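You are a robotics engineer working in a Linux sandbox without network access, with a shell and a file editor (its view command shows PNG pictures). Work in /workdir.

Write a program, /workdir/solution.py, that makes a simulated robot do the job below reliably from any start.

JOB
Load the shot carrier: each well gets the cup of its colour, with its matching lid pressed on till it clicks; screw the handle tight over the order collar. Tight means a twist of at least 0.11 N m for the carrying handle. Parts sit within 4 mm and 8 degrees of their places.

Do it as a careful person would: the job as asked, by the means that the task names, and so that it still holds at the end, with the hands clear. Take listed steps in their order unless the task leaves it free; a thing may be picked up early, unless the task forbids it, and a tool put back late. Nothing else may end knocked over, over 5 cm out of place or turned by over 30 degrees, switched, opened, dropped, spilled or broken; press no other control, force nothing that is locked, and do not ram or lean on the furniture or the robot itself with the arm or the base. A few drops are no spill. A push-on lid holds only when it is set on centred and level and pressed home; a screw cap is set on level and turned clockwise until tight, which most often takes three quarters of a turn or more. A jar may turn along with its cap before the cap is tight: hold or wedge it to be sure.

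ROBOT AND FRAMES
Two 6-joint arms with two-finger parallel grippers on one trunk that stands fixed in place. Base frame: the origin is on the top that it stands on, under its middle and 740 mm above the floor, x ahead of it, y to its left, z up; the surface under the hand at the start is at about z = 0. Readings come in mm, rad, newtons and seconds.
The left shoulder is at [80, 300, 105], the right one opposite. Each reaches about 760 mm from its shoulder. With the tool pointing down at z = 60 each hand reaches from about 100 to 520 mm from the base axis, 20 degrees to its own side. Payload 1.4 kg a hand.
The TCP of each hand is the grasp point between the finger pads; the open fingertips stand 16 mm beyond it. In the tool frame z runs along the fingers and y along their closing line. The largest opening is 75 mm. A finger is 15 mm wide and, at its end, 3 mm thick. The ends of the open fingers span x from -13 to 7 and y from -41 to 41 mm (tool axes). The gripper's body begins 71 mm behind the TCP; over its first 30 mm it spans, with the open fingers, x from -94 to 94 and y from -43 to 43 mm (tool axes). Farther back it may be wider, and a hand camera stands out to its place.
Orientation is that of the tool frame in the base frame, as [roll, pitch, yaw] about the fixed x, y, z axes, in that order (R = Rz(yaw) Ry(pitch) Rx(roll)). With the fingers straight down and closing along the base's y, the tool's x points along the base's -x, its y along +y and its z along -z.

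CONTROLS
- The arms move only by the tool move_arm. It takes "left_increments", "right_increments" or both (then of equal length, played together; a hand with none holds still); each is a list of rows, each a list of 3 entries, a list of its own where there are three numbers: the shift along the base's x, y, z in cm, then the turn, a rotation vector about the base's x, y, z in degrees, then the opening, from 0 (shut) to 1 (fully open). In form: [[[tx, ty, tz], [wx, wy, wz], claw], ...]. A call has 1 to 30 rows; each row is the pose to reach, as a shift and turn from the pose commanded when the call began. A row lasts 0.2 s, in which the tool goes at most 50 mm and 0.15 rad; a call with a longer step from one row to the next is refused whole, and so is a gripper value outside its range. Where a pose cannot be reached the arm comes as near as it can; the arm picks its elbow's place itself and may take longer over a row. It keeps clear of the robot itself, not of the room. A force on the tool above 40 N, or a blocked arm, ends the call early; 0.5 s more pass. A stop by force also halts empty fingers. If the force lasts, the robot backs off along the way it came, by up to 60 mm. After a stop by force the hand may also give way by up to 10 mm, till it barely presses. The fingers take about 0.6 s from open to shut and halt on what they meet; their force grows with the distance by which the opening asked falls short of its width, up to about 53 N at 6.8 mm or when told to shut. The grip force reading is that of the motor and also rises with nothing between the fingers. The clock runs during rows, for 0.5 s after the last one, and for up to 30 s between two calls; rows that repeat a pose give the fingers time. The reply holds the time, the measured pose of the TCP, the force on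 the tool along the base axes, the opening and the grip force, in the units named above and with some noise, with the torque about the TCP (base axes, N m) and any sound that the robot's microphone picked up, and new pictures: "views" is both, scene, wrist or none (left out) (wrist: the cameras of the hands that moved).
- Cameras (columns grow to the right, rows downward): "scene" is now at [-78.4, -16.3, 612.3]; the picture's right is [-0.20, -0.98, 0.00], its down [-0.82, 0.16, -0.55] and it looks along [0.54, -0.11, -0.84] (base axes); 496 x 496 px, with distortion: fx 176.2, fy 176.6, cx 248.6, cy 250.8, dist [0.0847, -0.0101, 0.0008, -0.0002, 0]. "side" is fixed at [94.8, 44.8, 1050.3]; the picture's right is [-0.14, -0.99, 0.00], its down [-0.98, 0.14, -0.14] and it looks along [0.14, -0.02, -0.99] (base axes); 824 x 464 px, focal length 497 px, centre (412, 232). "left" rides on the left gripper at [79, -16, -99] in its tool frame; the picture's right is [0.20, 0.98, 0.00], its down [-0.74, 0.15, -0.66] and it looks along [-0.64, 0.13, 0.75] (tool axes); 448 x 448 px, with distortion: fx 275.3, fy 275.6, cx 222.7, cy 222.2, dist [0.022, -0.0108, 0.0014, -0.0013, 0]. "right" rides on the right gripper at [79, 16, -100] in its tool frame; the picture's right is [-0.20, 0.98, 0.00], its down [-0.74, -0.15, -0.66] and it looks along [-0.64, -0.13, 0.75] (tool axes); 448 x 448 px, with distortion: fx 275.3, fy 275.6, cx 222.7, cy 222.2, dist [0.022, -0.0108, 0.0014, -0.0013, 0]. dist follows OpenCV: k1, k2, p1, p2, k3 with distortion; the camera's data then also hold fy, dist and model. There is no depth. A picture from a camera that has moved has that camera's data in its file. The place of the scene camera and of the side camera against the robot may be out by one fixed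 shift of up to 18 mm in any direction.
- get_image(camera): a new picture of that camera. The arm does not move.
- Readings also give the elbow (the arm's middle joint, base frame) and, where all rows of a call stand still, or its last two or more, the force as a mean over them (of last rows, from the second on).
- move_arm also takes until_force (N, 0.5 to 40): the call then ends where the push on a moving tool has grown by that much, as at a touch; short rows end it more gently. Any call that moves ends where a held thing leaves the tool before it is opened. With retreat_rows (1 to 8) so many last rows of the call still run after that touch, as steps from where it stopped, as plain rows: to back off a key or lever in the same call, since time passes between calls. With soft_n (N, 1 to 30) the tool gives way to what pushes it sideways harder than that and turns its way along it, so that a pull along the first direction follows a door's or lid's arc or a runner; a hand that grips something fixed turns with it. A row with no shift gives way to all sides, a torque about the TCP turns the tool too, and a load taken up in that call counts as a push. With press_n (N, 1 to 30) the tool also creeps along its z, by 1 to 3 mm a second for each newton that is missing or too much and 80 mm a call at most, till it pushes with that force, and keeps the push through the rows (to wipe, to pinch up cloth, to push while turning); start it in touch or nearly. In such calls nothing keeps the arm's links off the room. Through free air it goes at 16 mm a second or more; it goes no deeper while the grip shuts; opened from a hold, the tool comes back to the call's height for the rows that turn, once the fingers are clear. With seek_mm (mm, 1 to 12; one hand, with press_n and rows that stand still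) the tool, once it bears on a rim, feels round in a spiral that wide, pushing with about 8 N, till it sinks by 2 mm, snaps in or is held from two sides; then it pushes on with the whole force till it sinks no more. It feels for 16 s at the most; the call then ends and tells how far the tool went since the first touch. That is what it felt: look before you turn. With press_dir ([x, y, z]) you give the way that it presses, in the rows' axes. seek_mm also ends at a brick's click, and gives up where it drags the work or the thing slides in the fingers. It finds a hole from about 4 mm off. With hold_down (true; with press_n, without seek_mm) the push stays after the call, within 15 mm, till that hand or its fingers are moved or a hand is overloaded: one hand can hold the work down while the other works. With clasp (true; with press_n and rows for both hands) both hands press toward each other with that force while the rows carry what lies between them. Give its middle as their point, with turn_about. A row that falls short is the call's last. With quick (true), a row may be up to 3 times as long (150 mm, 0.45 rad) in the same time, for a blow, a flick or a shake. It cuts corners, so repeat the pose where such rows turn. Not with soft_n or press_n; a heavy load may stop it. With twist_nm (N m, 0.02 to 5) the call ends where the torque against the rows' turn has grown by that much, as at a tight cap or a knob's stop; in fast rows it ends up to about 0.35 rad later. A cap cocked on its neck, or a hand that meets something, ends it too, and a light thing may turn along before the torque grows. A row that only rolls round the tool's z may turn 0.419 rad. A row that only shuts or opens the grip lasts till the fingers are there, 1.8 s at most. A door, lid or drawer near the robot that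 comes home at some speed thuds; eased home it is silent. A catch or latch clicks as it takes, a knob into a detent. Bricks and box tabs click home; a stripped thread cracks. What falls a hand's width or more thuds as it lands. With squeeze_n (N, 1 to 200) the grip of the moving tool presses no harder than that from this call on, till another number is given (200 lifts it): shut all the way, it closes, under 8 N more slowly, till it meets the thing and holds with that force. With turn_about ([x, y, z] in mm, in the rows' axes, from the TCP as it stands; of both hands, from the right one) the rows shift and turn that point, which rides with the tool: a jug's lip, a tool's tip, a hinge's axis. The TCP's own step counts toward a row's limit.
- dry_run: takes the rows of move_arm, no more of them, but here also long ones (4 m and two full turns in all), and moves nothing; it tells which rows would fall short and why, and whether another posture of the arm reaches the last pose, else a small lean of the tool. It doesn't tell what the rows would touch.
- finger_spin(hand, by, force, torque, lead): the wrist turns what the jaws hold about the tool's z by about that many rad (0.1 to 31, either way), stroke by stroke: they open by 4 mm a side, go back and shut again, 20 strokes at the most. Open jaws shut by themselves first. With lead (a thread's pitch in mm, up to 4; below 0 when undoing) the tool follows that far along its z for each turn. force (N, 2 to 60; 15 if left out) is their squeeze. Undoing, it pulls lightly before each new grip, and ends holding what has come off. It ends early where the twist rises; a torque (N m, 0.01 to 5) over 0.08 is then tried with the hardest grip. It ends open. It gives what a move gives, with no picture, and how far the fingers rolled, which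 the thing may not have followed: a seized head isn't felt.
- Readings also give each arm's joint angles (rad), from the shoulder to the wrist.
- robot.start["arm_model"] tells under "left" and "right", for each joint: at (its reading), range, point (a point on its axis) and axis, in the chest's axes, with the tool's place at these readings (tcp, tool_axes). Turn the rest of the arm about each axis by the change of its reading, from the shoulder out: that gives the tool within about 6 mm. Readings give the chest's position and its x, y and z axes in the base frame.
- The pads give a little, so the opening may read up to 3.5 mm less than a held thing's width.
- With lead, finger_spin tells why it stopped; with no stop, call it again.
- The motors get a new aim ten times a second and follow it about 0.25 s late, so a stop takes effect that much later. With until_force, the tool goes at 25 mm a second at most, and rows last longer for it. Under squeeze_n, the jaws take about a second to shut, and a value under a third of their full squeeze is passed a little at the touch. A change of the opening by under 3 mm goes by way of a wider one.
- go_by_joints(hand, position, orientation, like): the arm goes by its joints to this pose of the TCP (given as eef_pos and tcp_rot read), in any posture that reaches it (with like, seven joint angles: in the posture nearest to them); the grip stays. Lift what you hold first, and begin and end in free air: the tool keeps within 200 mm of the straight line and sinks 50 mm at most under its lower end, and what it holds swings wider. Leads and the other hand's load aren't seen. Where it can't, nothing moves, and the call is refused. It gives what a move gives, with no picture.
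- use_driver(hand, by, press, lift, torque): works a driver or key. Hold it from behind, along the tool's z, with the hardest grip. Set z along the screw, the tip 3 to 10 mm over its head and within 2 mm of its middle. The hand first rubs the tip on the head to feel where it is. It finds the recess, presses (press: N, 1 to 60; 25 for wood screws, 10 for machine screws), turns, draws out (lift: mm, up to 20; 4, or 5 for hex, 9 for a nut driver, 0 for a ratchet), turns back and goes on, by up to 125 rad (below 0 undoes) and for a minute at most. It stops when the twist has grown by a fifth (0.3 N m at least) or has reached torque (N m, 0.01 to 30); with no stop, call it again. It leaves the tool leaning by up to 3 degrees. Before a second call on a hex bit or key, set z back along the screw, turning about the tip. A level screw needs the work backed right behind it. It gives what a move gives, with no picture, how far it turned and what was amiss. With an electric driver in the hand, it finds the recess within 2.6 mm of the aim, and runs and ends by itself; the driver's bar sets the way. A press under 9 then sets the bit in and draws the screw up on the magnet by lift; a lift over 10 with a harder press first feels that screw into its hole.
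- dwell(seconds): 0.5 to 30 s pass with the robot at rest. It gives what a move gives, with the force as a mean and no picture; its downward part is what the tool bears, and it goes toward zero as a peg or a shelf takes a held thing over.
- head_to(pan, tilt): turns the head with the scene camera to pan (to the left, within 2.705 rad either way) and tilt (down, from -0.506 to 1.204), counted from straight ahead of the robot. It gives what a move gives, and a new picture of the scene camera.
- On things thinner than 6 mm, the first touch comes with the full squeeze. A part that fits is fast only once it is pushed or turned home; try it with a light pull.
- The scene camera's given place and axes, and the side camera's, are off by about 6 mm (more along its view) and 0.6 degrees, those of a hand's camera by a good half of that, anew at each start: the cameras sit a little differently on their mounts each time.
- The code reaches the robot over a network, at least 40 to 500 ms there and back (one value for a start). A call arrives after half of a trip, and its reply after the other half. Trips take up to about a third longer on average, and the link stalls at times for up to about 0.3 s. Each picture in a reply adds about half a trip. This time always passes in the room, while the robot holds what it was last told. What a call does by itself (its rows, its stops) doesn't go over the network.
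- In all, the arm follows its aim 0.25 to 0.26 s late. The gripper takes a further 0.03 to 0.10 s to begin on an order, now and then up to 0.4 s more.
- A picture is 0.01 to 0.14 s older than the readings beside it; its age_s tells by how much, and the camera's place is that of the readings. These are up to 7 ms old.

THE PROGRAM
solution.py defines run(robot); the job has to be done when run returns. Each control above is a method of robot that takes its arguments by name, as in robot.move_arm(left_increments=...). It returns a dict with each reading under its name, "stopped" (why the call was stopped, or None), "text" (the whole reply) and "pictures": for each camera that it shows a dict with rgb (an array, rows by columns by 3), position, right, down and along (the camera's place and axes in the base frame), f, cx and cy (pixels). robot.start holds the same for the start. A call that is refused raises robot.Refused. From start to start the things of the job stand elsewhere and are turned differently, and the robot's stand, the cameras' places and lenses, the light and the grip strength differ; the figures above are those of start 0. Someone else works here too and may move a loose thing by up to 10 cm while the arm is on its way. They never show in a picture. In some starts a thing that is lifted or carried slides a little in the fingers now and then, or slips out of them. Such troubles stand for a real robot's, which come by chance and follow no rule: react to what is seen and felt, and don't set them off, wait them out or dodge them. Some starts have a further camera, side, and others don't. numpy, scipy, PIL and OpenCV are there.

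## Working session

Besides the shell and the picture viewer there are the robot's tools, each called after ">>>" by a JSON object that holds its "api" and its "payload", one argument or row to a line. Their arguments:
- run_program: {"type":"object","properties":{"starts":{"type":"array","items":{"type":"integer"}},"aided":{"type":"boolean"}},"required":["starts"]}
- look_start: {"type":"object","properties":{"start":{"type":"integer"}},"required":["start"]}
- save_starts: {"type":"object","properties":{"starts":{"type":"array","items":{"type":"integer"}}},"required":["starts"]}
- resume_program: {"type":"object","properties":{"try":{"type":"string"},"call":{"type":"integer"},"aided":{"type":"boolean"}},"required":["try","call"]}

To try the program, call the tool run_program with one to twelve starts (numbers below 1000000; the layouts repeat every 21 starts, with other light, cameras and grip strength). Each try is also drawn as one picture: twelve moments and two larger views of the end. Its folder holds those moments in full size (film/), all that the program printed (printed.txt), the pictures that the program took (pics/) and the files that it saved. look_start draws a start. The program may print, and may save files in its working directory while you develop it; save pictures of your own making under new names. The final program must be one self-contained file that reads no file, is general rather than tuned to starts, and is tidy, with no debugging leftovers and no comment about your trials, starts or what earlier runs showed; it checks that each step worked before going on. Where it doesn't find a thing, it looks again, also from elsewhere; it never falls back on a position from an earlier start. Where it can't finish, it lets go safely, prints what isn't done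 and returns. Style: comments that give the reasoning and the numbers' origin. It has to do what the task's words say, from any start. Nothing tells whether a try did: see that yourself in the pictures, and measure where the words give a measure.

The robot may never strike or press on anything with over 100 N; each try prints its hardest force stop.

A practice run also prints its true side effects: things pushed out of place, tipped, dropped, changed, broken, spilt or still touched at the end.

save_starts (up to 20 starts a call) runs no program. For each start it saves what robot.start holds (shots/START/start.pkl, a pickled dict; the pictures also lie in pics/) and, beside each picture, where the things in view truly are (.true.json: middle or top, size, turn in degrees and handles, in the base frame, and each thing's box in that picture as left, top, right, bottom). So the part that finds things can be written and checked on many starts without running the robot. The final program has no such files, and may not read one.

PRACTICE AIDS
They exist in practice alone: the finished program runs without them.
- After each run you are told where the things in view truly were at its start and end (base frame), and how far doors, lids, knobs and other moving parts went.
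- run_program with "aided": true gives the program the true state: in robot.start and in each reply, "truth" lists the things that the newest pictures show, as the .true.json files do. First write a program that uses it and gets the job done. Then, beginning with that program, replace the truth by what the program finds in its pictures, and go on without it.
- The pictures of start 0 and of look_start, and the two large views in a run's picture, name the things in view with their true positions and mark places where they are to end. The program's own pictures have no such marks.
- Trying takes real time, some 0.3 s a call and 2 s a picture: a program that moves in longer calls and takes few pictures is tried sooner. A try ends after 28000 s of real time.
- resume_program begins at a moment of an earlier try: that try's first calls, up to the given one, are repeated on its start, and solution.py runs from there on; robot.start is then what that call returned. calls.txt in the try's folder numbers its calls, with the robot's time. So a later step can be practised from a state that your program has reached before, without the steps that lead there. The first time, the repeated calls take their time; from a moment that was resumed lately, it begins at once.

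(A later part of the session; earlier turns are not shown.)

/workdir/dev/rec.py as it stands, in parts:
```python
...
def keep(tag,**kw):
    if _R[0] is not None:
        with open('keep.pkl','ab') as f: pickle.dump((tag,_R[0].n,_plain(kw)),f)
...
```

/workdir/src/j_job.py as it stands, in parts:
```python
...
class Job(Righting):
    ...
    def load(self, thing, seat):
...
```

```bash
cd /workdir; cat src/i_hands.py src/i_reach.py
```

```text
# ---------------------------------------------------------------------------- picking and placing

# How each kind is held: the height on its axis that comes to (x, z) of the tool frame, and the squeeze.
# A cup hangs by its rim with the fingertips still above the well's ring; the collar is taken by its upper half.
Hold = namedtuple("Hold", "height x z squeeze")
HOLDS = {"cup": Hold(51, -6, -8, 18), "lid": Hold(6, -0.5, 10, 30), "collar": Hold(14, -1, 8, 25),
         "handle": Hold(96, -3, 2, 50)}
Stance = namedtuple("Stance", "cost yaw opening")
Plan = namedtuple("Plan", "cost arm tilt take put")
OVER_CUPS = CUP_HEIGHT + 10  # fingertips at this height pass over all that stands on the table but the handle
OVER_LOAD = DECK + LID_SEAT + LID_HEIGHT + 10  # and a part's foot at this one, over all on the carrier
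SKIM = 12.0  # a held thing aimed this high clears the table although the arm may sag by a centimetre


def hold_pose(thing, foot, yaw, tilt):
    """The tool's pose that holds a thing standing at foot, with the fingertips at least 1.5 mm above that."""
    hold, axes = HOLDS[thing.kind], tool_axes(yaw, tilt)
    pose = Pose(foot + hold.height * UP - axes @ [hold.x, 0, hold.z], axes)
    return pose.raised(max(0, foot[2] + 1.5 - tip_height(pose)))


def tip_height(pose):
    return pose(FINGER[:3])[:, 2].min()


def hover_height(thing, pose):
    """How far above a holding pose the hand stops to look."""
    return max(OVER_CUPS, thing.place[2] + thing.height + 10) - tip_height(pose)


def least_share(thing):
    """How much of its outline a thing shows at least; the handle's chrome shaft mirrors the table behind it."""
    return 0.3 if thing.kind == "handle" else 0.45


def longest_run(stances):
    """The most stances that follow each other without a gap in yaw."""
    gaps = np.nonzero(np.diff([s.yaw for s in stances]) > 11 * DEG)[0] + 1
    return max((stances[a:b] for a, b in zip([0, *gaps], [*gaps, len(stances)])), key=len)


class Hands(Survey):
    """Takes things and sets them down."""

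    target = None  # the thing that a hand last went for

    def stances(self, arm, thing, foot, tilt, openings, lift, widest=120, least_margin=0.03):
        """Each way to hold a thing at foot, and `lift` above it, turned up to `widest` degrees from the arm."""
        gap = self.obstacles(arm, [thing], later=True)
        found = []
        for turn in range(-widest, widest + 1, 10):
            yaw = self.bearing(arm, foot) + turn * DEG
            pose = hold_pose(thing, foot, yaw, tilt)
            joints = arm.joints_for(pose)
            margin = min(joint_margin(joints), joint_margin(arm.joints_for(pose.raised(lift))))
            if margin < least_margin:
                continue
            clear_when_shut = gap(arm_balls(arm, joints, 2 * thing.radius + 5))
            for opening in openings:
                clear = min(gap(arm_balls(arm, joints, opening)), clear_when_shut)
                if clear > 1:
                    cost = (turn / 45) ** 2 + 60 / min(clear, 20) + 0.3 / min(margin, 0.15)
                    found.append(Stance(cost + 0.3 * (openings[0] - opening), yaw, opening))
        return found

    def choose(self, thing, goal, screwing=False):
        """The best arm and stances to take a thing and to set its foot down at goal, or None."""
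        openings = [min(WIDE, 2 * thing.radius + spare) for spare in (24, 11)]
        plans = []
        # Next to an arm's own foot the fingers have to point backward, which will do for a place on the table.
        for arm, tilt in itertools.product(self.arms.values(), np.arange(0 if goal[2] else -40, 56, 5) * DEG):
            hover = hover_height(thing, hold_pose(thing, thing.place, 0, tilt))
            take = min(self.stances(arm, thing, thing.place, tilt, openings, hover), default=None)
            if take is None:
                continue
            take = take._replace(cost=take.cost + 20 * len(self.crowding(thing)))
            if screwing:  # from the anticlockwise end of as long a stroke as there is room for
                run = longest_run(self.stances(arm, thing, goal, tilt, openings[:1], OVER_LOAD - goal[2], 60, 0.07))
                put = run[-1]._replace(cost=100 / len(run)) if len(run) > 3 else None
            else:
                lift = OVER_LOAD - goal[2] if goal[2] else hover
                put = min(self.stances(arm, thing, goal, tilt, [2 * thing.radius + 5], lift), default=None)
            if put:  # at about 15 degrees the camera sees the held thing and its place best
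                plans.append(Plan(take.cost + put.cost + (tilt / DEG - 15) ** 2 / 80, arm, tilt, take, put))
        return min(plans, key=lambda plan: plan.cost, default=None)

    def locate(self, view, thing, span):
        """Update a thing's place from a view, which must show it within about `span` of where it was."""
        def fit_from(start):
            return fit_outline(view, thing.solids, guess, (span, span, 3), 0, start=start)

        guess = Pose(thing.place)
        places = thing.place * [1, 1, 0] + grid(*[np.arange(-span, span + 1, 3)] * 2, [0])
        fit = best_fit(map(fit_from, (guess, Pose(best_place([view], part_probes(thing), places, (3, 3, 0))[0]))))
        # A cup's rim has two edges, and a fit may lock onto the wrong one: try nearer, farther, higher and lower.
        sight = unit(fit.pose(thing.height * UP) - view.pose.p)
        fit = best_fit([fit] + [fit_from(fit.pose.shifted(far * sight + up * UP)) for far, up in grid([-5, 5], [-1.5, 1.5])])
        log("locate", thing.name, fit.share, fit.count, (fit.pose.p - thing.place).round(1), fit.pose.p.round(1), true_miss(self, thing.name, fit.pose.p))  # DEV
        keep("locate", view=view, solids=thing.solids, pose=fit.pose, name=thing.name, guess=guess, span=span)  # DEV
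        if fit.share < least_share(thing) or fit.count < 25:
            raise Failed(f"the {thing.name} is not where it was")
        thing.place = fit.pose.p
        return fit.share  # DEV

    def grasp(self, thing, plan, wary=True):
        """Go down round a thing in three stages, looking after each, and shut the fingers on it."""
        def goal():
            return hold_pose(thing, thing.place, plan.take.yaw, plan.tilt)

        arm, self.target = plan.arm, thing
        self.park(self.other(arm))
        self.travel(arm, goal().raised(hover_height(thing, goal())))
        view = self.hand_view(arm)
        self.locate(view, thing, 15)
        for stray in self.strays(view, thing) if wary else ():
            log("stray", stray.name)  # DEV
            self.seek(stray)
            raise Failed(f"the {stray.name} was in the way")
        arm.opening = plan.take.opening
        for height in (thing.place[2] + thing.height + 4 - tip_height(goal()), 0):
            arm.settle(goal().raised(height))
            self.locate(arm.look(), thing, 3)
        log("grasp miss", (goal().p - arm.pose.p).round(2))  # DEV
        if norm(goal().p - arm.pose.p) > 1.5:
            arm.settle(goal())
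        self.shut(arm, thing, Pose(thing.place, rot_z(plan.take.yaw)))

    def shut(self, arm, thing, pose):
        """Grip a thing that is at this pose."""
        arm.grasp = arm.grip = arm.pose.inverse() * pose
        arm.grasp.p[1] = 0  # the fingers draw it to their middle
        arm.set_opening(0, squeeze_n=HOLDS[thing.kind].squeeze)
        arm.held, thing.seat = thing, None
        log("gripped", arm.width, arm.reply[arm.hand + "_grip_force"])  # DEV
        if not arm.is_holding():
            raise Failed(f"the fingers shut to {arm.width:.0f} mm on the {thing.name}")

    def crowding(self, thing):
        """The taller neighbours that a thing could catch on as it is lifted."""
        return [t for t in self.loose_things()
                if t.height > thing.height and norm((t.place - thing.place)[:2]) < t.berth + thing.radius + 5]

    def pick(self, thing, plan, wary=True):
        arm = plan.arm
        away = unit(sum(((thing.place - t.place) * [1, 1, 0] for t in self.crowding(thing)), np.zeros(3)))
        self.grasp(thing, plan, wary)
        arm.glide(arm.aim().shifted((hover_height(thing, arm.pose) - 3) * UP + 12 * away), step=8)
        self.measure_grip(arm, arm.look())

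    def measure_grip(self, arm, view):
        """See how the held thing sits between the fingers, and mask it in the view."""
        def fit_from(start, slide_sd, swing_sd):
            return fit_outline(held, thing.solids, Pose(), (2, 0.5, slide_sd), np.array([1, swing_sd, 1]) * DEG,
                               pivot=pivot.p, start=start)

        thing, held = arm.held, view.unmasked()
        if not arm.is_holding():
            raise Failed(f"the {thing.name} slipped out of the fingers")
        for other in self.things.values():
            if other.kind == "cup" and thing.kind == "lid" and other.colour == thing.colour:  # their edges look alike
                hide_solids(held, [Solid("plain", other.radius, 0, other.height)], Pose(other.place))
            elif other.seat is not None and (other.place - arm.pose.p)[:2] @ unit((view.pose.p - arm.pose.p)[:2]) > 25:
                hide_solids(held, other.solids, Pose(other.place))
        held.pose, pivot = arm.grasp.inverse() * arm.mount, Pose(HOLDS[thing.kind].height * UP)
        fit = fit_from(arm.grasp.inverse() * arm.grip, 2, 0.3 if thing.kind == "lid" else 3)
        # It may also have slid down, or swung between the pads.
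        slid = best_fit(fit_from(pivot * Pose(-down * UP, rot_y(swing * DEG)) * pivot.inverse(), 12, 5)
                        for down, swing in grid([0, 6, 12, 19], [-8, 0, 8])) if fit.share < 0.72 else fit
        grip = arm.grasp * fit.pose
        if slid.merit > max(fit.merit + 0.1, least_share(thing) + 0.25) and slid.count > 1.15 * fit.count:
            log("slid", fit.share, slid.share)  # DEV
            fit, grip = slid, arm.grasp * slid.pose
            arm.grasp = grip
        log("grip", thing.name, arm.width, fit.share, fit.count, (grip.p - arm.grip.p).round(1), (rotvec(grip.R @ arm.grip.R.T) / DEG).round(1), true_miss(self, thing.name, arm.pose(grip.p)))  # DEV
        held.pose = arm.mount  # DEV
        keep("grip", view=held, solids=thing.solids, pose=grip, name=thing.name, guess=arm.grip)  # DEV
        arm.last_share = fit.share  # DEV
        if fit.share > least_share(thing) + 0.05:
            arm.grip = grip
            if fit.pose.p[2] < -13:
                raise Failed(f"the {thing.name} has slid to the fingertips")
        hide_solids(view, thing.solids, arm.pose * arm.grip)

    def lower(self, arm, goal, height):
        """Shake the held thing down toward `height` above goal; returns how high it stays."""
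        arm.glide(goal.raised(height), step=1.5, shake=0.7, calm=5)
        log("lowered to", height, (rot_z(-yaw_and_tilt(goal.R)[0]) @ (arm.pose(arm.grip.p) - goal(arm.grip.p))).round(1), arm.reply[arm.hand + "_force"], true_miss(self, arm.held.name, goal(arm.grip.p)))  # DEV
        return arm.pose.p[2] - goal.p[2]

    def let_go(self, arm):
        """Open just enough to clear the thing, and rise until the fingertips are above it."""
        thing = arm.held
        thing.place = arm.pose(arm.grip.p)
        arm.set_opening(2 * thing.radius + 6)
        arm.held = None
        arm.glide(arm.aim().raised(thing.place[2] + thing.height + 12 - tip_height(arm.pose)), step=3, shake=0.5)
        log("let go", thing.name, true_miss(self, thing.name, thing.place))  # DEV

    def free_spots(self, thing):
        """Places with room for the fingers, nearest first; between the arms and the things there is surely table."""
        known = [arm_base(hand) for hand in SIDE] + [self.carrier.p] + [t.place for t in self.things.values()]
        table = cv2.convexHull(np.float32(known)[:, :2].copy())
        spots = np.array([s for s in grid(np.arange(150, 600, 30), np.arange(-420, 421, 30), [0])
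                          if cv2.pointPolygonTest(table, tuple(s[:2]), False) > 0])
        room = [norm((spots - t.place)[:, :2]) - t.radius for t in self.things.values() if t is not thing]
        room += [norm(spots - self.carrier.p) - 79, -self.leaflet.inverse()(spots)[:, 0]]
        spots = spots[np.min(room, axis=0) > thing.radius + 25]
        return spots[np.argsort(norm(spots - thing.place))]

    def set_down(self, arm, spot, yaw):
        goal = Pose(spot, rot_z(yaw)) * arm.grip.inverse()
        self.travel(arm, goal.raised(25))
        self.ground(arm, goal)

    def ground(self, arm, goal):
        """Lower the held thing until the table holds it up, at about goal, and let go."""
        thing = arm.held
        arm.settle(goal.raised(SKIM))
        for depth in (4, 9, 14):
            if self.lower(arm, goal, -depth) > 2.5 - depth:
                break
        self.let_go(arm)
        thing.place[2] = 0

    def rearrange(self, moved, tightest, wanted, limit):
        """Set a thing down elsewhere, so that the plan which `wanted` makes costs less than limit.

        False if no place will do, or if taking the thing would cost more than `tightest`.
        """
        home, choices = moved.place, []
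        spots = self.free_spots(moved)
        for spot in spots[::len(spots) // 14 + 1]:
            first = self.choose(moved, spot)
            moved.place = spot
            second = first and first.take.cost < tightest and wanted()
            moved.place = home
            if second and second.cost < limit:
                choices.append((first.cost / 2 + second.cost + norm(spot - home) / 200, first, spot))
        if choices:
            _, plan, spot = min(choices, key=lambda choice: choice[0])
            log("relay", moved.name, spot, plan.arm.hand, plan.tilt / DEG)  # DEV
            self.pick(moved, plan)
            self.set_down(plan.arm, spot, plan.put.yaw)
            self.rise(plan.arm)
        return bool(choices)

    def free_hand(self, arm):
        """After a mishap: put back on the table what the hand still holds, and lift it clear."""
        thing = arm.held
        if thing:  # a move ends where the thing leaves the fingers
            thing.place = arm.pose(arm.grip.p) * [1, 1, 0]
        if arm.is_holding() and thing.turned:
            self.let_go(arm)
        elif arm.is_holding():
            tilt = yaw_and_tilt(arm.grip.R.T)[1]
            choices = [(stance.cost + norm(spot - thing.place) / 50, stance.yaw, tuple(spot))
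                       for spot in self.free_spots(thing)[:40]
                       for stance in self.stances(arm, thing, spot, tilt, [2 * thing.radius + 6], 45)]
            if not choices:
                raise Failed(f"there is no room to put the {thing.name} down")
            _, yaw, spot = min(choices)
            self.set_down(arm, spot, yaw)
        arm.held = None
        self.rise(arm)

    def withdraw(self, arm):
        try:
            self.free_hand(arm)
            self.park(arm)
        except (Failed, self.robot.Refused) as error:
            print(f"The {arm.hand} hand is not clear: {error}.")


# ---------------------------------------------------------------------------- things at the edge of reach

# The joint margin with the elbow 10 degrees from straight.  Nearer to it, friction reads as a large force.
STRETCHED = 0.01


class Reaching(Hands):
    """Brings nearer what is too far away to be taken from above."""

    def distance(self, thing):
        return min(norm((thing.place - arm.base)[:2]) for arm in self.arms.values())

    def pinch_pose(self, arm, thing):
        """The pose that gets the fingertips farthest round the top of a thing, and how far short of its middle they end."""
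        gap, yaw = self.obstacles(arm, [thing], later=True), self.bearing(arm, thing.place)
        spare = [0, 0, 3 - thing.place[2], 0]  # the camera's ball is a little larger than the camera
        for short, tilt in grid(np.arange(-5, 45, 2), np.arange(35, 75) * DEG):  # leaning till the camera nears the table
            axes = tool_axes(yaw, tilt)
            pose = Pose(thing.place + 0.85 * (thing.height - 3) * UP - short * heading(yaw) - axes @ FINGER[0], axes)
            joints = arm.joints_for(pose)
            if joint_margin(joints) > 2 * STRETCHED and gap(arm_balls(arm, joints, WIDE) + spare) > 0:
                log("pinch", short, tilt / DEG, joints)  # DEV
                return pose, short
        raise Failed(f"no arm reaches the {thing.name}")

    def stretch(self, arm, goal):
        arm.creep([arm.aim().toward(goal, share) for share in np.linspace(0.1, 1, 10)])
        arm.settle(goal)

    def pinch_and_draw(self, arm, thing, pose):
        """Pinch a thing with the arm stretched out, and carry it up to 13 cm back, just off the table."""
        yaw = yaw_and_tilt(pose.R)[0]
        self.stretch(arm, pose.shifted(8 * UP - 35 * heading(yaw)))
        self.locate(arm.look(), thing, 6)
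        pose, short = self.pinch_pose(arm, thing)
        if short > thing.radius / 2:
            return
        self.stretch(arm, pose)
        keep("pinch", view=arm.look(), solids=thing.solids, pose=Pose(thing.place), name=thing.name)  # DEV
        log("pinch miss", (pose.p - arm.pose.p).round(1), arm.reply[arm.hand + "_force"])  # DEV
        self.shut(arm, thing, Pose(thing.place, rot_z(yaw)))
        gap, lifted = self.obstacles(arm), Pose([*pose.p[:2], arm.pose.p[2] + SKIM], pose.R)
        way = list(itertools.takewhile(lambda p: gap(arm_balls(arm, arm.reach(p), WIDE, (thing, arm.grip))) > 0,
                                       [lifted.shifted(-back * heading(yaw)) for back in range(2, 133, 10)]))
        if not way:
            raise Failed(f"there is no room to draw the {thing.name} nearer")
        arm.glide(way[0], step=2, shake=0.5)
        arm.creep(way)
        self.ground(arm, way[-1].raised(-SKIM))

    def sliding_way(self, arm, thing):
        """The poses that lead down beside a thing, those that slide it and lead up again, and where it then stands."""
        def behind(place):
            for hook in np.arange(20, -13, -1) * DEG:
                axes = tool_axes(self.bearing(arm, place) + side * hook, 78 * DEG) @ rot_z(side * 90 * DEG)
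                pose = Pose(place + 26 * UP - axes @ [5 + thing.radius, 0, 6], axes)  # so low that a cup cannot tip
                if joint_margin(arm.joints_for(pose)) > STRETCHED:
                    return pose
            return None

        def way_down(pose):
            """From a level hand in free air to just beside the thing."""
            yaw = self.bearing(arm, pose.p)
            beside = pose.shifted(rot_z(yaw) @ [-3, -18 * side, 0])
            above = beside.shifted(140 * UP - 90 * heading(yaw))
            level = Pose(above.p, tool_axes(yaw, 62 * DEG))
            return [a.toward(b, share) for a, b in ((level, above), (above, beside)) for share in np.linspace(0, 1, 14)]

        def has_room(place):
            """For the hand now, and for the fingers that will pinch the thing there."""
            pose = behind(place)
            return (pose and all(gap(arm_balls(arm, arm.reach(p), 0)) > 0 for p in way_down(pose) + [pose])
                    and all(norm(t.place - place) >= min(t.radius + thing.radius + 35, norm(t.place - thing.place))
                            for t in self.things.values()))

        side, gap, places = -SIDE[arm.hand], self.obstacles(arm, [thing]), [thing.place]
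        while len(places) <= 22 and has_room(places[-1]):
            places.append(places[-1] + 4 * behind(places[-1]).R[:, 0])
        if len(places) < 6:
            raise Failed(f"no hand can get beside the {thing.name} to slide it nearer")
        pushes = [behind(place) for place in places[:-1]]
        down = way_down(pushes[0])
        onward = [down[-1].toward(pushes[0], share) for share in (0.25, 0.5, 0.75)] + pushes
        return down, onward + way_down(pushes[-1])[::-1], places[-2]

    def slide_aside(self, arm, thing):
        """Slide a thing up to 8 cm toward the other arm and a little inward, with the edge of the shut fingers.

        Rolled onto its side, the hand has its camera out of the table's way and reaches 3 cm farther.
        """
        down, _, _ = self.sliding_way(arm, thing)
        self.travel(arm, down[0])
        arm.set_opening(0)
        arm.creep(down[:-1])
        try:
            arm.settle(down[-2])
            self.locate(arm.look(), thing, 6)
            down, onward, end = self.sliding_way(arm, thing)
        except Failed:
            arm.creep(down[-2::-1])
            raise
        self.stretch(arm, down[-1])
        log("beside", (down[-1].p - arm.pose.p).round(1), arm.reply[arm.hand + "_force"], end)  # DEV
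        arm.creep(onward)
        thing.place = end
        log("slid aside", len(onward) - 31, true_miss(self, thing.name, end))  # DEV

    def can_fetch(self, arm, thing):
        try:
            return self.pinch_pose(arm, thing)[1] < thing.radius / 3 or bool(self.sliding_way(arm, thing))
        except Failed:
            return False

    def bring_nearer(self, thing):
        arm = min(self.arms.values(), key=lambda a: (not self.can_fetch(a, thing), norm(thing.place - a.base)))
        self.target = thing
        self.park(self.other(arm))
        view = self.look_at(arm, thing.place)
        if view is None:
            raise Failed(f"no arm gets near the {thing.name}")
        self.locate(view, thing, 15)
        pose, _ = self.pinch_pose(arm, thing)
        closer = Pose(pose.p + 55 * UP - 70 * heading(self.bearing(arm, pose.p)), pose.R @ rot_y(10 * DEG))
        self.travel(arm, closer)
        arm.settle(closer)
        self.locate(arm.look(), thing, 6)
        pose, short = self.pinch_pose(arm, thing)
        if short < thing.radius / 3:  # farther off, a round thing would be squeezed out forward
            self.pinch_and_draw(arm, thing, pose)
        else:
            self.slide_aside(arm, thing)
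        thing.place[2] = 0
        self.rise(arm)
```

```bash
cd /workdir; cat src/j_job.py; cat dev/rec.py; cat dev/lib.py
```

```text
# ---------------------------------------------------------------------------- the job

PITCH, THREAD = 1.25, 4.0  # M8; the handle first rests on the thread this far above the collar
# How far above its seat each kind meets its counterpart, and how well it has to be centred there.
ENTRY = {"collar": (STUD_TOP - DECK, 0.6), "cup": (WELL_TOP - DECK, 1.0), "lid": (CUP_HEIGHT - LID_SEAT, 0.7),
         "handle": (STUD_TOP - DECK - COLLAR_HEIGHT - THREAD, 0.6)}


class Job(Righting):
    def measure_carrier(self, view):
        """The carrier's pose in a view, if it shows well enough; the room's map follows it."""
        solids = self.loaded_solids()
        fit = fit_outline(view, solids, self.carrier, (4, 4, 2), np.array([0.4, 0.4, 3]) * DEG)
        if fit.share < 0.6:
            tops = {t.colour: t.seat[2] + t.solids[0].top for kind in ("cup", "lid")
                    for t in self.things.values() if t.kind == kind and t.seat is not None}
            rough = find_carrier(view, self.wells, self.carrier.p, tops)[0]
            moved = fit_outline(view, solids, rough, (10, 10, 2), np.array([0.4, 0.4, 8]) * DEG, (9, 6, 4, 2.5, 2))
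            log("carrier search", fit.share, moved.share)  # DEV
            fit = moved if moved.share > fit.share + 0.1 else fit
        log("carrier", fit.share, fit.count, (fit.pose.p - self.carrier.p).round(1), (rotvec(fit.pose.R @ self.carrier.R.T) / DEG).round(1))  # DEV
        keep("carrier", view=view, solids=solids, pose=fit.pose, name="carrier")  # DEV
        if fit.share < 0.45 or fit.count < 40:
            return None
        self.carrier = Pose(fit.pose.p * [1, 1, 0], turn_between(fit.pose.R[:, 2], UP) @ fit.pose.R)
        for thing in self.things.values():
            if thing.seat is not None:
                thing.place = self.carrier(thing.seat)
        return fit.pose

    def shows_seated(self, view, thing):
        """Whether a view shows the thing in its seat, to within the 4 mm that the job allows."""
        seat, others = thing.seat, [s._replace(stuff="plain") for s in self.loaded_solids(thing)]
        carrier = self.measure_carrier(view) or self.carrier
        fit = fit_outline(view, moved_solids(thing.solids, seat) + others, carrier, 1, 0, (4, 2.5, 2))
        # One picture hardly tells the distance, so only the miss across the line of sight counts.
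        miss = norm(np.cross(fit.pose.p - carrier.p, unit(carrier(seat + thing.height * UP) - view.pose.p)))
        log("seated?", thing.name, fit.share, fit.count, miss, true_miss(self, thing.name, carrier(seat)))  # DEV
        keep("seated", view=view, solids=moved_solids(thing.solids, seat) + others, pose=fit.pose, name=thing.name)  # DEV
        return fit.share > 0.45 and miss < 4

    def line_up(self, arm, seat, yaw):
        """Bring the held thing upright to just above a seat; returns the tool's pose that seats it."""
        entry, tolerance = ENTRY[arm.held.kind]
        goal = Pose(self.carrier(seat), rot_z(yaw)) * arm.grip.inverse()
        for _ in range(6):
            far = norm((goal.p - arm.pose.p)[:2]) > 12
            if far:
                self.travel(arm, goal.raised(OVER_LOAD - seat[2] - 3))
            else:
                arm.settle(goal.raised(entry + 5))
            view = arm.look()
            self.measure_grip(arm, view)
            carrier = self.measure_carrier(view)
            if carrier is None:
                raise Failed("the carrier is not where it was")
            goal = Pose(carrier(seat), rot_z(yaw)) * arm.grip.inverse()
            miss = goal(arm.grip.p) - arm.pose(arm.grip.p)
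            log("line up", miss.round(1))  # DEV
            if not far and norm(miss[:2]) < tolerance:
                break
        return goal

    def insert(self, arm, seat, yaw):
        """Lower the held thing into a seat.  Where it stays on a rim or sinks past the seat, it is lifted and aimed anew."""
        entry = ENTRY[arm.held.kind][0]
        beyond = 7 if arm.held.kind == "handle" else 3  # nothing but the thread would hold the handle up
        for nudge in (0, 0, 1.5, -1.5):  # along the line of sight, where the camera is least sure
            goal = self.line_up(arm, seat, yaw).shifted(nudge * heading(yaw))
            entered = entry < 12 or self.lower(arm, goal, entry - 9) < entry - 4
            if entered and -5.5 < self.lower(arm, goal, -beyond) < 4.5:
                return goal
            arm.glide(goal.raised(entry + 5), step=3, shake=0.7)
        raise Failed(f"the {arm.held.name} does not go into its seat")

    def press(self, arm, goal, clicks):
        """Push the held lid down harder and harder until it clicks, which takes about 12 N."""
        for force in np.arange(4, 27, 2.5):
            skid = norm((arm.pose(arm.grip.p) - goal(arm.grip.p))[:2])
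            if arm.clicks > clicks or skid > 5:
                break
            arm.glide(arm.bearing_down(goal, force), step=2, shake=0.7, calm=5)
            log("pressed", force, (rot_z(-yaw_and_tilt(goal.R)[0]) @ (arm.pose(arm.grip.p) - goal(arm.grip.p))).round(1), arm.reply[arm.hand + "_force"], true_miss(self, arm.held.name, goal(arm.grip.p)))  # DEV
        arm.glide(goal, step=6, calm=5)
        if arm.clicks == clicks:
            raise Failed(f"the {arm.held.name} did not click")

    def screw(self, arm, seat):
        """Turn the held handle clockwise about the stud, stroke by stroke, until it is tight.

        The loaded carrier turns along on the table from about 0.15 N m, too near the 0.11 that is asked for.
        So the hand presses it down with 6 N, under which it holds to 0.4 N m.
        """
        def pose(yaw, push=0):
            proud = max(0, THREAD - handle.turned / TURN * PITCH)
            return arm.bearing_down(Pose(self.carrier(seat) + proud * UP, rot_z(yaw)) * arm.grip.inverse(), push)

        def carrier_turn():
            view, before = arm.look(rows=3), self.carrier
            hide_solids(view, handle.solids, arm.pose * arm.grip)
            self.measure_carrier(view)
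            return rotvec(before.R @ self.carrier.R.T)[2]

        handle, twists, dragged, resisted = arm.held, arm.held.twists, 0.0, False
        yaw, tilt = yaw_and_tilt(arm.aim().R)
        run = longest_run(self.stances(arm, handle, self.carrier(seat), tilt, [50], 6, 70, 0.07))
        if len(run) < 3:
            raise Failed("there is no room to turn the handle")
        while handle.turned < 2 * THREAD / PITCH * TURN:
            carrier_turn()
            while yaw > run[0].yaw + 3 * DEG:
                ending = resisted or handle.turned > (THREAD / PITCH - 0.35) * TURN
                step = min(yaw - run[0].yaw, (7 if ending else 24) * DEG)
                push = 6 if ending else min(6, 2 + handle.turned)  # lightly while the thread catches
                arm.send([arm.reach(pose(y, push)) for y in np.linspace(yaw, yaw - step, int(step / (5 * DEG)) + 2)])
                yaw -= step
                handle.turned += step
                dragged = 0.6 * dragged + carrier_turn()  # fading, so that slow wobble does not add up
                twists.append(arm.reply[arm.hand + "_wrist_torque"][2])
                log("screw", round(handle.turned / DEG), "T", twists[-1], "drag", dragged / DEG, "lag", wrap(yaw_and_tilt(arm.pose.R)[0] - yaw) / DEG, arm.reply[arm.hand + "_force"], true_screw())  # DEV
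                # Turning freely, the reading scatters by 0.06 N m about its median.
                if (twists[-1] - np.median(twists)) / 0.26 + dragged / (14 * DEG) > 1:
                    if ending:
                        arm.glide(pose(yaw_and_tilt(arm.pose.R)[0]), step=4)
                        return
                    resisted, dragged = True, 0.0
            arm.glide(pose(yaw), step=4)
            arm.set_opening(50)
            arm.follow([arm.reach(pose(y)) for y in np.linspace(yaw, run[-1].yaw, 22)])
            yaw = run[-1].yaw
            arm.settle(pose(yaw))
            arm.set_opening(0)
            if not arm.is_holding():
                raise Failed("the handle did not stay on the stud")
        raise Failed("the handle does not get tight")

    def plan_for(self, thing, goal):
        """A plan to take a thing to goal, after bringing it nearer or clearing its neighbours away if need be."""
        def wanted():
            return self.choose(thing, goal, screwing=thing.kind == "handle")

        plan = wanted()
        for _ in range(3):
            if plan is None and self.distance(thing) > 610:
                self.bring_nearer(thing)
                plan = wanted()
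        # A hand that leans much sees its place badly; a stance that costs 20 leaves the fingers some 4 mm of room.
        cramped = plan is None or plan.take.cost > 20
        if (cramped or plan.tilt > 32 * DEG) and not thing.turned:
            parts = sorted(filter(self.belongs, self.loose_things()), key=lambda t: norm(t.place - thing.place))
            if any(self.rearrange(t, tightest, wanted, plan.cost - 3 if plan else np.inf)
                   for tightest in ((20,) if plan else (20, 50)) for t in parts[:4 if cramped else 1]):
                plan = wanted()
        if plan is None:
            raise Failed(f"no arm can take the {thing.name} to the carrier")
        log("plan", thing.name, plan.cost, plan.arm.hand, plan.tilt / DEG, plan.take.yaw / DEG, plan.take.opening, plan.put.yaw / DEG)  # DEV
        return plan

    def mount(self, thing, seat, wary):
        """Take a thing to its seat, fasten it, let go and check that it is there."""
        rest = seat + THREAD * UP * (thing.kind == "handle")
        plan = self.plan_for(thing, self.carrier(rest))
        arm = plan.arm
        if thing.turned:  # already on the thread, so it must not be lifted
            self.grasp(thing, plan._replace(take=plan.put), wary=False)
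        else:
            self.pick(thing, plan, wary)
            clicks = arm.clicks
            goal = self.insert(arm, rest, plan.put.yaw)
            if thing.kind == "lid":
                self.press(arm, goal, clicks)
        if thing.kind == "handle":
            keep("screw", job=self, seat=seat, hand=arm.hand)  # DEV
            self.screw(arm, seat)
        thing.seat, thing.fastened = seat, True
        self.let_go(arm)
        arm.opening = WIDE
        if not self.shows_seated(arm.look(rows=2), thing):
            raise Failed(f"the {thing.name} does not show in its seat")

    def recover(self, thing, seat):
        """After a mishap: free the hands and find out whether the thing is in its seat or where else it is."""
        for arm in self.arms.values():
            self.free_hand(arm)
        if self.target is not thing and self.target in self.loose_things():
            self.seek(self.target)
        if norm((thing.place - self.carrier.p)[:2]) < 90:
            thing.seat = seat
            if any(self.shows_seated(view, thing) for view in self.close_views(self.carrier.p, STUD_TOP)):
                return
        thing.seat = None
        self.seek(thing)
        thing.turned, thing.fastened = 0.0, False

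    def seats(self):
        """Each part's seat in the leaflet's order; of one kind the near ones go first, which clears the way to the far ones."""
        seats = {"collar": DECK * UP}
        for kind, height in (("cup", 0), ("lid", LID_SEAT)):
            parts = sorted((self.things[f"{colour} {kind}"] for colour in self.wells), key=self.distance)
            seats.update({t.name: self.wells[t.colour] + height * UP for t in parts})
        return {**seats, "handle": (DECK + COLLAR_HEIGHT) * UP}

    def load(self, thing, seat):
        keep("load", job=self, name=thing.name, seat=seat)  # DEV
        for attempt in range(7):
            try:
                if attempt:
                    self.recover(thing, seat)
                if thing.seat is None or (thing.kind in ("lid", "handle") and not thing.fastened):
                    self.mount(thing, seat, wary=attempt < 3)
                return
            except (Failed, self.robot.Refused) as error:
                log("FAILED", error)  # DEV
                print(f"Trouble with the {thing.name}: {error}.")
        raise Failed(f"the {thing.name} could not be loaded")


import pickle, time as _time, types as _types, traceback as _tb, builtins as _b
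np.set_printoptions(precision=2,suppress=True,linewidth=200)
_R=[None]
class Rec:
    """records every call (development only)"""
    def __init__(s,robot):
        s._r=robot; s.start=robot.start; s.Refused=robot.Refused; s.n=0; s.t=0; s.truth={}; _R[0]=s
        s._f=open('log.pkl','wb'); s._put(('start',{},robot.start,None)); s.tag=None
    def _put(s,x):
        r=dict(x[2])
        if x[0]!='start': r['pictures']={c:{k:(cv2.imencode('.jpg',v,[1,97])[1] if k=='rgb' else v) for k,v in p.items()} for c,p in (r.get('pictures') or {}).items()}
        pickle.dump((x[0],x[1],r,x[3]),s._f); s._f.flush()
    def __getattr__(s,name):
        fn=getattr(s._r,name)
        def call(**kw):
            r=fn(**kw); s.n+=1; s.t=r.get('t',s.t); s._put((name,kw,r,s.tag))
            for t in r.get('truth') or []: s.truth[t['name']]=t
            odd={k:v for k,v in r.items() if v and not any(w in k for w in ('text','eef_pos','tcp_rot','_force','wrist_torque','grip_width','joint','elbow','chest','head pan','truth','pictures','mean force','stops so far')) and k!='t'}
            if odd: log('   !',name,odd)
            return r
        return call
_out=[None]
def log(*a):
    if _R[0] is None: return _b.print(*a) if __import__('os').environ.get('V') else None
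    if _out[0] is None: _out[0]=open('out.txt','w')
    _out[0].write(f'[{_R[0].n} {_R[0].t:.0f}s] '+' '.join(f'{x:.2f}' if isinstance(x,(float,np.floating)) else str(x) for x in a)+'\n'); _out[0].flush()
def _plain(x):
    if isinstance(x,Pose): return ('Pose',x.p,x.R)
    if isinstance(x,View): return ('View',{k:(cv2.imencode('.png',(v*0.6).clip(0,255).round().astype(np.uint8))[1] if k=='rgb' else np.packbits(v>0.5) if k=='hidden' else _plain(v)) for k,v in vars(x).items() if k!='maps'})
    if isinstance(x,(Arm,Thing,Room)): return ('Obj',type(x).__name__,{k:_plain(v) for k,v in vars(x).items() if k!='robot'})
    if isinstance(x,dict): return {k:_plain(v) for k,v in x.items()}
    if isinstance(x,Solid): return ('Solid',tuple(x))
    if isinstance(x,(list,tuple,set)): return [_plain(v) for v in x]
    return x
def keep(tag,**kw):
    if _R[0] is not None:
        with open('keep.pkl','ab') as f: pickle.dump((tag,_R[0].n,_plain(kw)),f)
def true_rel(name):
    T=_R[0].truth; w=name.split(); k=[n for n in T if all(x in n.split() for x in w)]
    if not k or 'shot carrier' not in T: return None
    t,c=T[k[0]],T['shot carrier']
    return dict(at=t['centre'][:2],z=t['foot_top_z'],tilt=t['tilt'],yaw=t['yaw'],carrier=c['centre'][:2]+[c['yaw']])
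def true_miss(job,name,p):
    """true foot minus believed foot, both relative to the carrier; and true tilt"""
    t=_R[0] and true_rel(name)
    if not t: return ''
    c=Pose(t['carrier'][:2]+[0],rot_z(t['carrier'][2]*DEG)); a=np.arctan2(*(job.carrier.R@c.R.T)[1::-1,0]); a=wrap(12*a)/12
    q=job.carrier.p+rot_z(a)@(np.r_[t['at'],t['z'][0]]-c.p)
    return f"T{(q-p).round().astype(int)} t{t['tilt']:.0f}"
def true_screw():
    t=_R[0] and true_rel('handle')
    return f"z{t['z'][0]} t{t['tilt']} y{t['yaw']} c{t['carrier']}" if t else ''
if 'run' in globals():
    _run=run
    def run(robot):
        try: _run(robot)
        except Exception as e: log(_tb.format_exc()); _b.print('CRASH',repr(e))
import glob
_src=''.join(open(f).read() for f in sorted(glob.glob('/workdir/src/*.py')))
exec(compile(_src,'src','exec'))
import sys; sys.path.insert(0,'/workdir/dev')
from util import load,pics,lab,crop,montage,truth,start,rundir
import pickle
def overlay(view,solids,pose,half=None,out=400,text='',edges=True):
    pts,px,n,st=outline(view,solids,pose)
    if len(px)==0: return lab(np.zeros((out,out,3),np.uint8),text)
    c=(px.max(0)+px.min(0))/2; half=half or max(20,(px.max(0)-px.min(0)).max()/2+10)
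    im=crop(view.rgb.clip(0,255).astype(np.uint8),c[0],c[1],half,out)
    e,f=find_edges(view,px,n,st,2)
    for P,col in (((e[f],(255,0,255)),) if edges else ())+((px,(0,255,255)),):
        for x,y in (P-c+half)*out/(2*half): cv2.circle(im,(int(round(x)),int(round(y))),1,col,-1)
    return lab(im[::-1,::-1].copy(),text)
def kindof(name):
    w=name.split()
    return (w[2],w[0]) if len(w)==3 else (w[-1],None)
class Fake:
    def __init__(s,start): s.start=start
    def get_image(s,camera): return s.r
def fakeview(arm,reply):
    arm.robot.r=reply; return arm.look()
def showmask(v):
    im=v.rgb.clip(0,255).astype(np.uint8); cs,_=cv2.findContours((v.hidden>0.5).astype(np.uint8),cv2.RETR_LIST,cv2.CHAIN_APPROX_NONE); cv2.drawContours(im,cs,-1,(0,255,255),1); return im[::-1,::-1].copy()
exec(open('/workdir/dev/rec.py').read())
def _un(x):
    if isinstance(x,tuple):
        if x[0]=='Pose': return Pose(x[1],x[2])
        if x[0]=='Solid': return Solid(*x[1])
        if x[0]=='View':
            v=View.__new__(View); vars(v).update({k:_un(w) for k,w in x[1].items()}); v.rgb=cv2.imdecode(v.rgb,1).astype(np.float32)/np.float32(0.6); v.hidden=np.unpackbits(v.hidden).reshape(v.rgb.shape[:2]).astype(np.float32); v.maps={}; return v
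        if x[0]=='Obj':
            c=globals()[x[1]]; o=c.__new__(c); vars(o).update(_un(x[2])); return o
    if isinstance(x,dict): return {k:_un(v) for k,v in x.items()}
    if isinstance(x,list): return [_un(v) for v in x]
    return x
def kept(run,tags=None,lo=0,hi=1e9):
    out=[]
    with open(rundir(run)+'/keep.pkl','rb') as f:
        while True:
            try: tag,n,kw=pickle.load(f)
            except EOFError: break
            if (tags is None or tag in tags) and lo<=n<=hi: out.append(_types.SimpleNamespace(tag=tag,n=n,**_un(kw)))
    return out
def cached(kind,test=lambda run,tag,n:True):
    for run,tag,n,kw in pickle.load(open(f'/workdir/out/cache_{kind}.pkl','rb')):
        if test(run,tag,n): yield _types.SimpleNamespace(run=run,tag=tag,n=n,**_un(kw))
def sequences(kind,part=0,parts=1):
    cur=[]; i=0
    for k in cached(kind):
        if k.tag=='locate' and k.span==15:
            if cur and i%parts==part: yield cur
            cur=[]; i+=1
        cur.append(k)
    if cur and i%parts==part: yield cur
```

```bash
cd /workdir/dev; nproc; cat > t87.py <<'E'
from lib import *
import multiprocessing as mp, os, time, lib
lib.true_rel=lambda n:None
def recs(f):
    with open(f,'rb') as fh:
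        while True:
            try: yield pickle.load(fh)
            except Exception: return
def one(f):
    out=[]
    for tag,n,kw in recs(f):
        if (tag=='seek' and kw['name']=='handle') or tag=='find lying':
            out.append((f.split('/')[-2],tag,n,kw))
    return out
if __name__=='__main__':
    fs=[f for f in sorted(glob.glob('/workdir/runs/*/keep.pkl')) if int(f.split('/')[-2][:3])>=27]
    with mp.Pool(2) as P: R=[x for r in P.imap(one,fs) for x in r]
    pickle.dump(R,open('/workdir/out/cache_hseek.pkl','wb'))
    for r in R: print(r[0],r[1],r[2],len(r[3]['views']),end='; ')
E
time python3 t87.py; grep -n "def fit_outline" -A48 ../src/d_vision.py
```

```text
2
027_start106 seek 58 3; 027_start106 seek 231 3; 027_start109 seek 264 3; 027_start109 seek 317 3; 027_start109 seek 344 3; 027_start109 seek 352 3; 027_start109 seek 358 3; 027_start109 seek 375 3; 027_start109 seek 401 3; 027_start109 seek 409 3; 027_start109 seek 417 3; 027_start109 seek 434 3; 027_start109 seek 460 3; 027_start109 seek 468 3; 027_start109 seek 474 0; 027_start109 seek 500 3; 027_start109 seek 508 3; 027_start109 seek 514 3; 027_start109 seek 515 0; 027_start109 seek 540 3; 027_start109 seek 548 3; 027_start109 seek 556 3; 027_start111 seek 73 3; 027_start113 seek 70 3; 027_start114 seek 59 3; 027_start115 seek 57 1; 027_start115 seek 227 3; 027_start115 seek 236 3; 027_start115 seek 262 3; 027_start115 seek 269 3; 028_start120 seek 67 3; 028_start122 seek 67 3; 028_start123 seek 61 3; 028_start124 seek 60 3; 028_start125 seek 60 3; 028_start127 seek 67 3; 029_start127 seek 67 3; 029_start148 seek 56 3; 029_start169 seek 71 3; 029_start43 seek 64 3; 029_start64 seek 81 3; 033_start132 seek 75 3; 033_start134 seek 63 3; 033_start135 seek 60 3; 033_start136 seek 60 3; 033_start141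 seek 67 3; 033_start190 seek 80 3; 033_start190 seek 259 3; 033_start190 seek 280 3; 033_start190 seek 393 3; 033_start190 seek 416 3; 033_start190 seek 431 3; 033_start190 seek 446 3; 033_start190 seek 461 3; 033_start190 seek 477 4; 033_start190 seek 493 4; 034_start143 seek 67 3; 034_start146 seek 61 3; 034_start149 seek 69 3; 034_start153 seek 71 3; 034_start155 seek 67 2; 034_start155 seek 260 4; 034_start157 seek 60 3; 034_start190 seek 82 3; 034_start190 seek 105 3; 034_start211 seek 69 2; 034_start232 seek 55 2; 044_start1007 seek 186 3; 045_start1007 seek 74 3; 045_start2035 seek 61 3; 045_start2055 seek 80 3; 045_start2110 seek 68 3; 045_start2127 seek 73 3; 046_start2014 seek 61 3; 046_start2015 seek 76 3; 049_start3010 find lying 83 3; 049_start3010 find lying 118 3; 049_start3010 find lying 153 3; 049_start3021 find lying 95 3; 049_start3021 find lying 130 3; 049_start3021 find lying 165 3; 050_start3010 seek 289 3; 050_start3010 seek 315 3; 050_start3010 seek 322 3; 050_start3010 seek 328 3; 050_start3010 find lying 355 12; 050_start3010 find lying 362 3; 050_start3010 seek 368 3; 050_start3010 seek 393 2; 050_start3010 seek 400 3; 050_start3010 seek 407 3; 050_start3010 find lying 434 12; 050_start3010 find lying 441 3; 050_start3010 seek 447 3; 050_start3010 seek 473 3; 050_start3010 seek 480 3; 050_start3010 seek 487 3; 050_start3010 find lying 516 12; 050_start3010 find lying 523 3; 050_start3010 seek 529 3; 050_start3010 seek 554 2; 050_start3010 seek 562 3; 050_start3010 seek 569 3; 050_start3010 find lying 596 12; 050_start3010 find lying 603 3; 050_start3010 seek 609 3; 050_start3010 seek 635 3; 050_start3010 seek 641 3; 050_start3010 seek 648 3; 050_start3010 find lying 675 12; 050_start3010 find lying 682 3; 050_start3010 seek 688 3; 050_start3010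 seek 708 0; 050_start3010 seek 714 3; 050_start3010 seek 721 3; 050_start3010 find lying 748 12; 050_start3010 find lying 755 3; 050_start3015 seek 250 3; 050_start3015 seek 275 3; 050_start3015 seek 279 2; 050_start3015 seek 286 3; 050_start3015 find lying 312 12; 050_start3015 find lying 318 3; 050_start3015 seek 363 3; 050_start3015 seek 388 3; 050_start3015 seek 392 2; 050_start3015 seek 399 3; 050_start3015 find lying 425 12; 050_start3015 find lying 432 3; 050_start3015 seek 476 3; 050_start3015 seek 503 3; 050_start3015 seek 510 2; 050_start3015 seek 518 3; 050_start3015 find lying 544 12; 050_start3015 find lying 550 3; 050_start3015 seek 556 3; 050_start3015 seek 583 3; 050_start3015 seek 590 2; 050_start3015 seek 598 3; 050_start3015 find lying 624 12; 050_start3015 find lying 630 3; 050_start3015 seek 636 3; 050_start3015 seek 663 3; 050_start3015 seek 670 2; 050_start3015 seek 677 3; 050_start3015 find lying 703 12; 050_start3015 find lying 709 3; 050_start3015 seek 715 3; 050_start3015 seek 742 3; 050_start3015 seek 749 2; 050_start3015 seek 757 3; 050_start3015 find lying 783 12; 050_start3015 find lying 789 3; 050_start3021 seek 293 3; 050_start3021 seek 319 3; 050_start3021 seek 345 3; 050_start3021 seek 350 2; 050_start3021 seek 356 3; 050_start3021 find lying 384 12; 050_start3021 find lying 390 3; 050_start3021 seek 433 3; 050_start3021 seek 458 2; 050_start3021 seek 463 1; 050_start3021 seek 470 2; 050_start3021 find lying 499 12; 050_start3021 find lying 506 3; 050_start3021 seek 547 3; 050_start3021 seek 573 3; 050_start3021 seek 578 2; 050_start3021 seek 583 1; 050_start3021 find lying 608 12; 050_start3021 find lying 614 3; 221:def fit_outline(view, solids, guess, shift_sd, turn_sd, reaches=(7, 4, 2.5, 2), pivot=(0, 0, 0), start=None):
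222-    """Move a model from `start` until its outline lies on the picture's edges.
223-
224-    shift_sd and turn_sd tell how far it may be from `guess`, along and about the frame's axes.
225-    """
226-    prior = 1 / np.r_[np.ones(3) * shift_sd, np.ones(3) * turn_sd].clip(1e-6) ** 2
227-    centre = guess(pivot)
228-
229-    def posed(x):
230-        turn = rot(x[3:])
231-        return Pose(centre + x[:3] + turn @ (guess.p - centre), turn @ guess.R)
232-
233-    x = np.zeros(6) if start is None else np.r_[start(pivot) - centre, rotvec(start.R @ guess.R.T)]
234-    for reach in reaches:
235-        points, pixels, normals, stuffs = outline(view, solids, posed(x))
236-        if len(points) < 10:
237-            return Fit(guess, 0.0, 0, 0.0)
238-        edges, found = find_edges(view, pixels, normals, stuffs, reach)
239-        trust = found * np.where(stuffs == "clear", 0.3, 1)  # a cup's wall and its drink give two edges, 1 mm apart
240-
241-        def misses(x):
242-            return ((view.project(posed(x)(points)) - edges) * normals).sum(1)
243-
244-        slopes = np.array([(misses(x + 1e-4 * e) - misses(x)) / 1e-4 for e in np.eye(6)]).T
245-        for scale in (0.6, 0.35, 0.22, 0.22):
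246-            weights = trust / (1 + (misses(x) / (scale * reach)) ** 2)
247-            # Neighbouring edges err together: they count as 30 independent ones, good to 0.3 pixels.
248-            weighted = slopes.T * weights * min(1, 30 / len(points)) / 0.3 ** 2
249-            x -= np.linalg.solve(weighted @ slopes + np.diag(prior), weighted @ misses(x) + prior * x)
250-    matched = found & (np.abs(misses(x)) < 1)
251-    return Fit(posed(x), matched.mean(), int(matched.sum()), matched.mean() - 0.01 * prior @ x ** 2)
252-
253-
254-def best_fit(fits):
255-    return max(fits, key=lambda fit: fit.merit)
256-
257-
real	0m5.100s
user	0m2.941s
sys	0m3.421s
```

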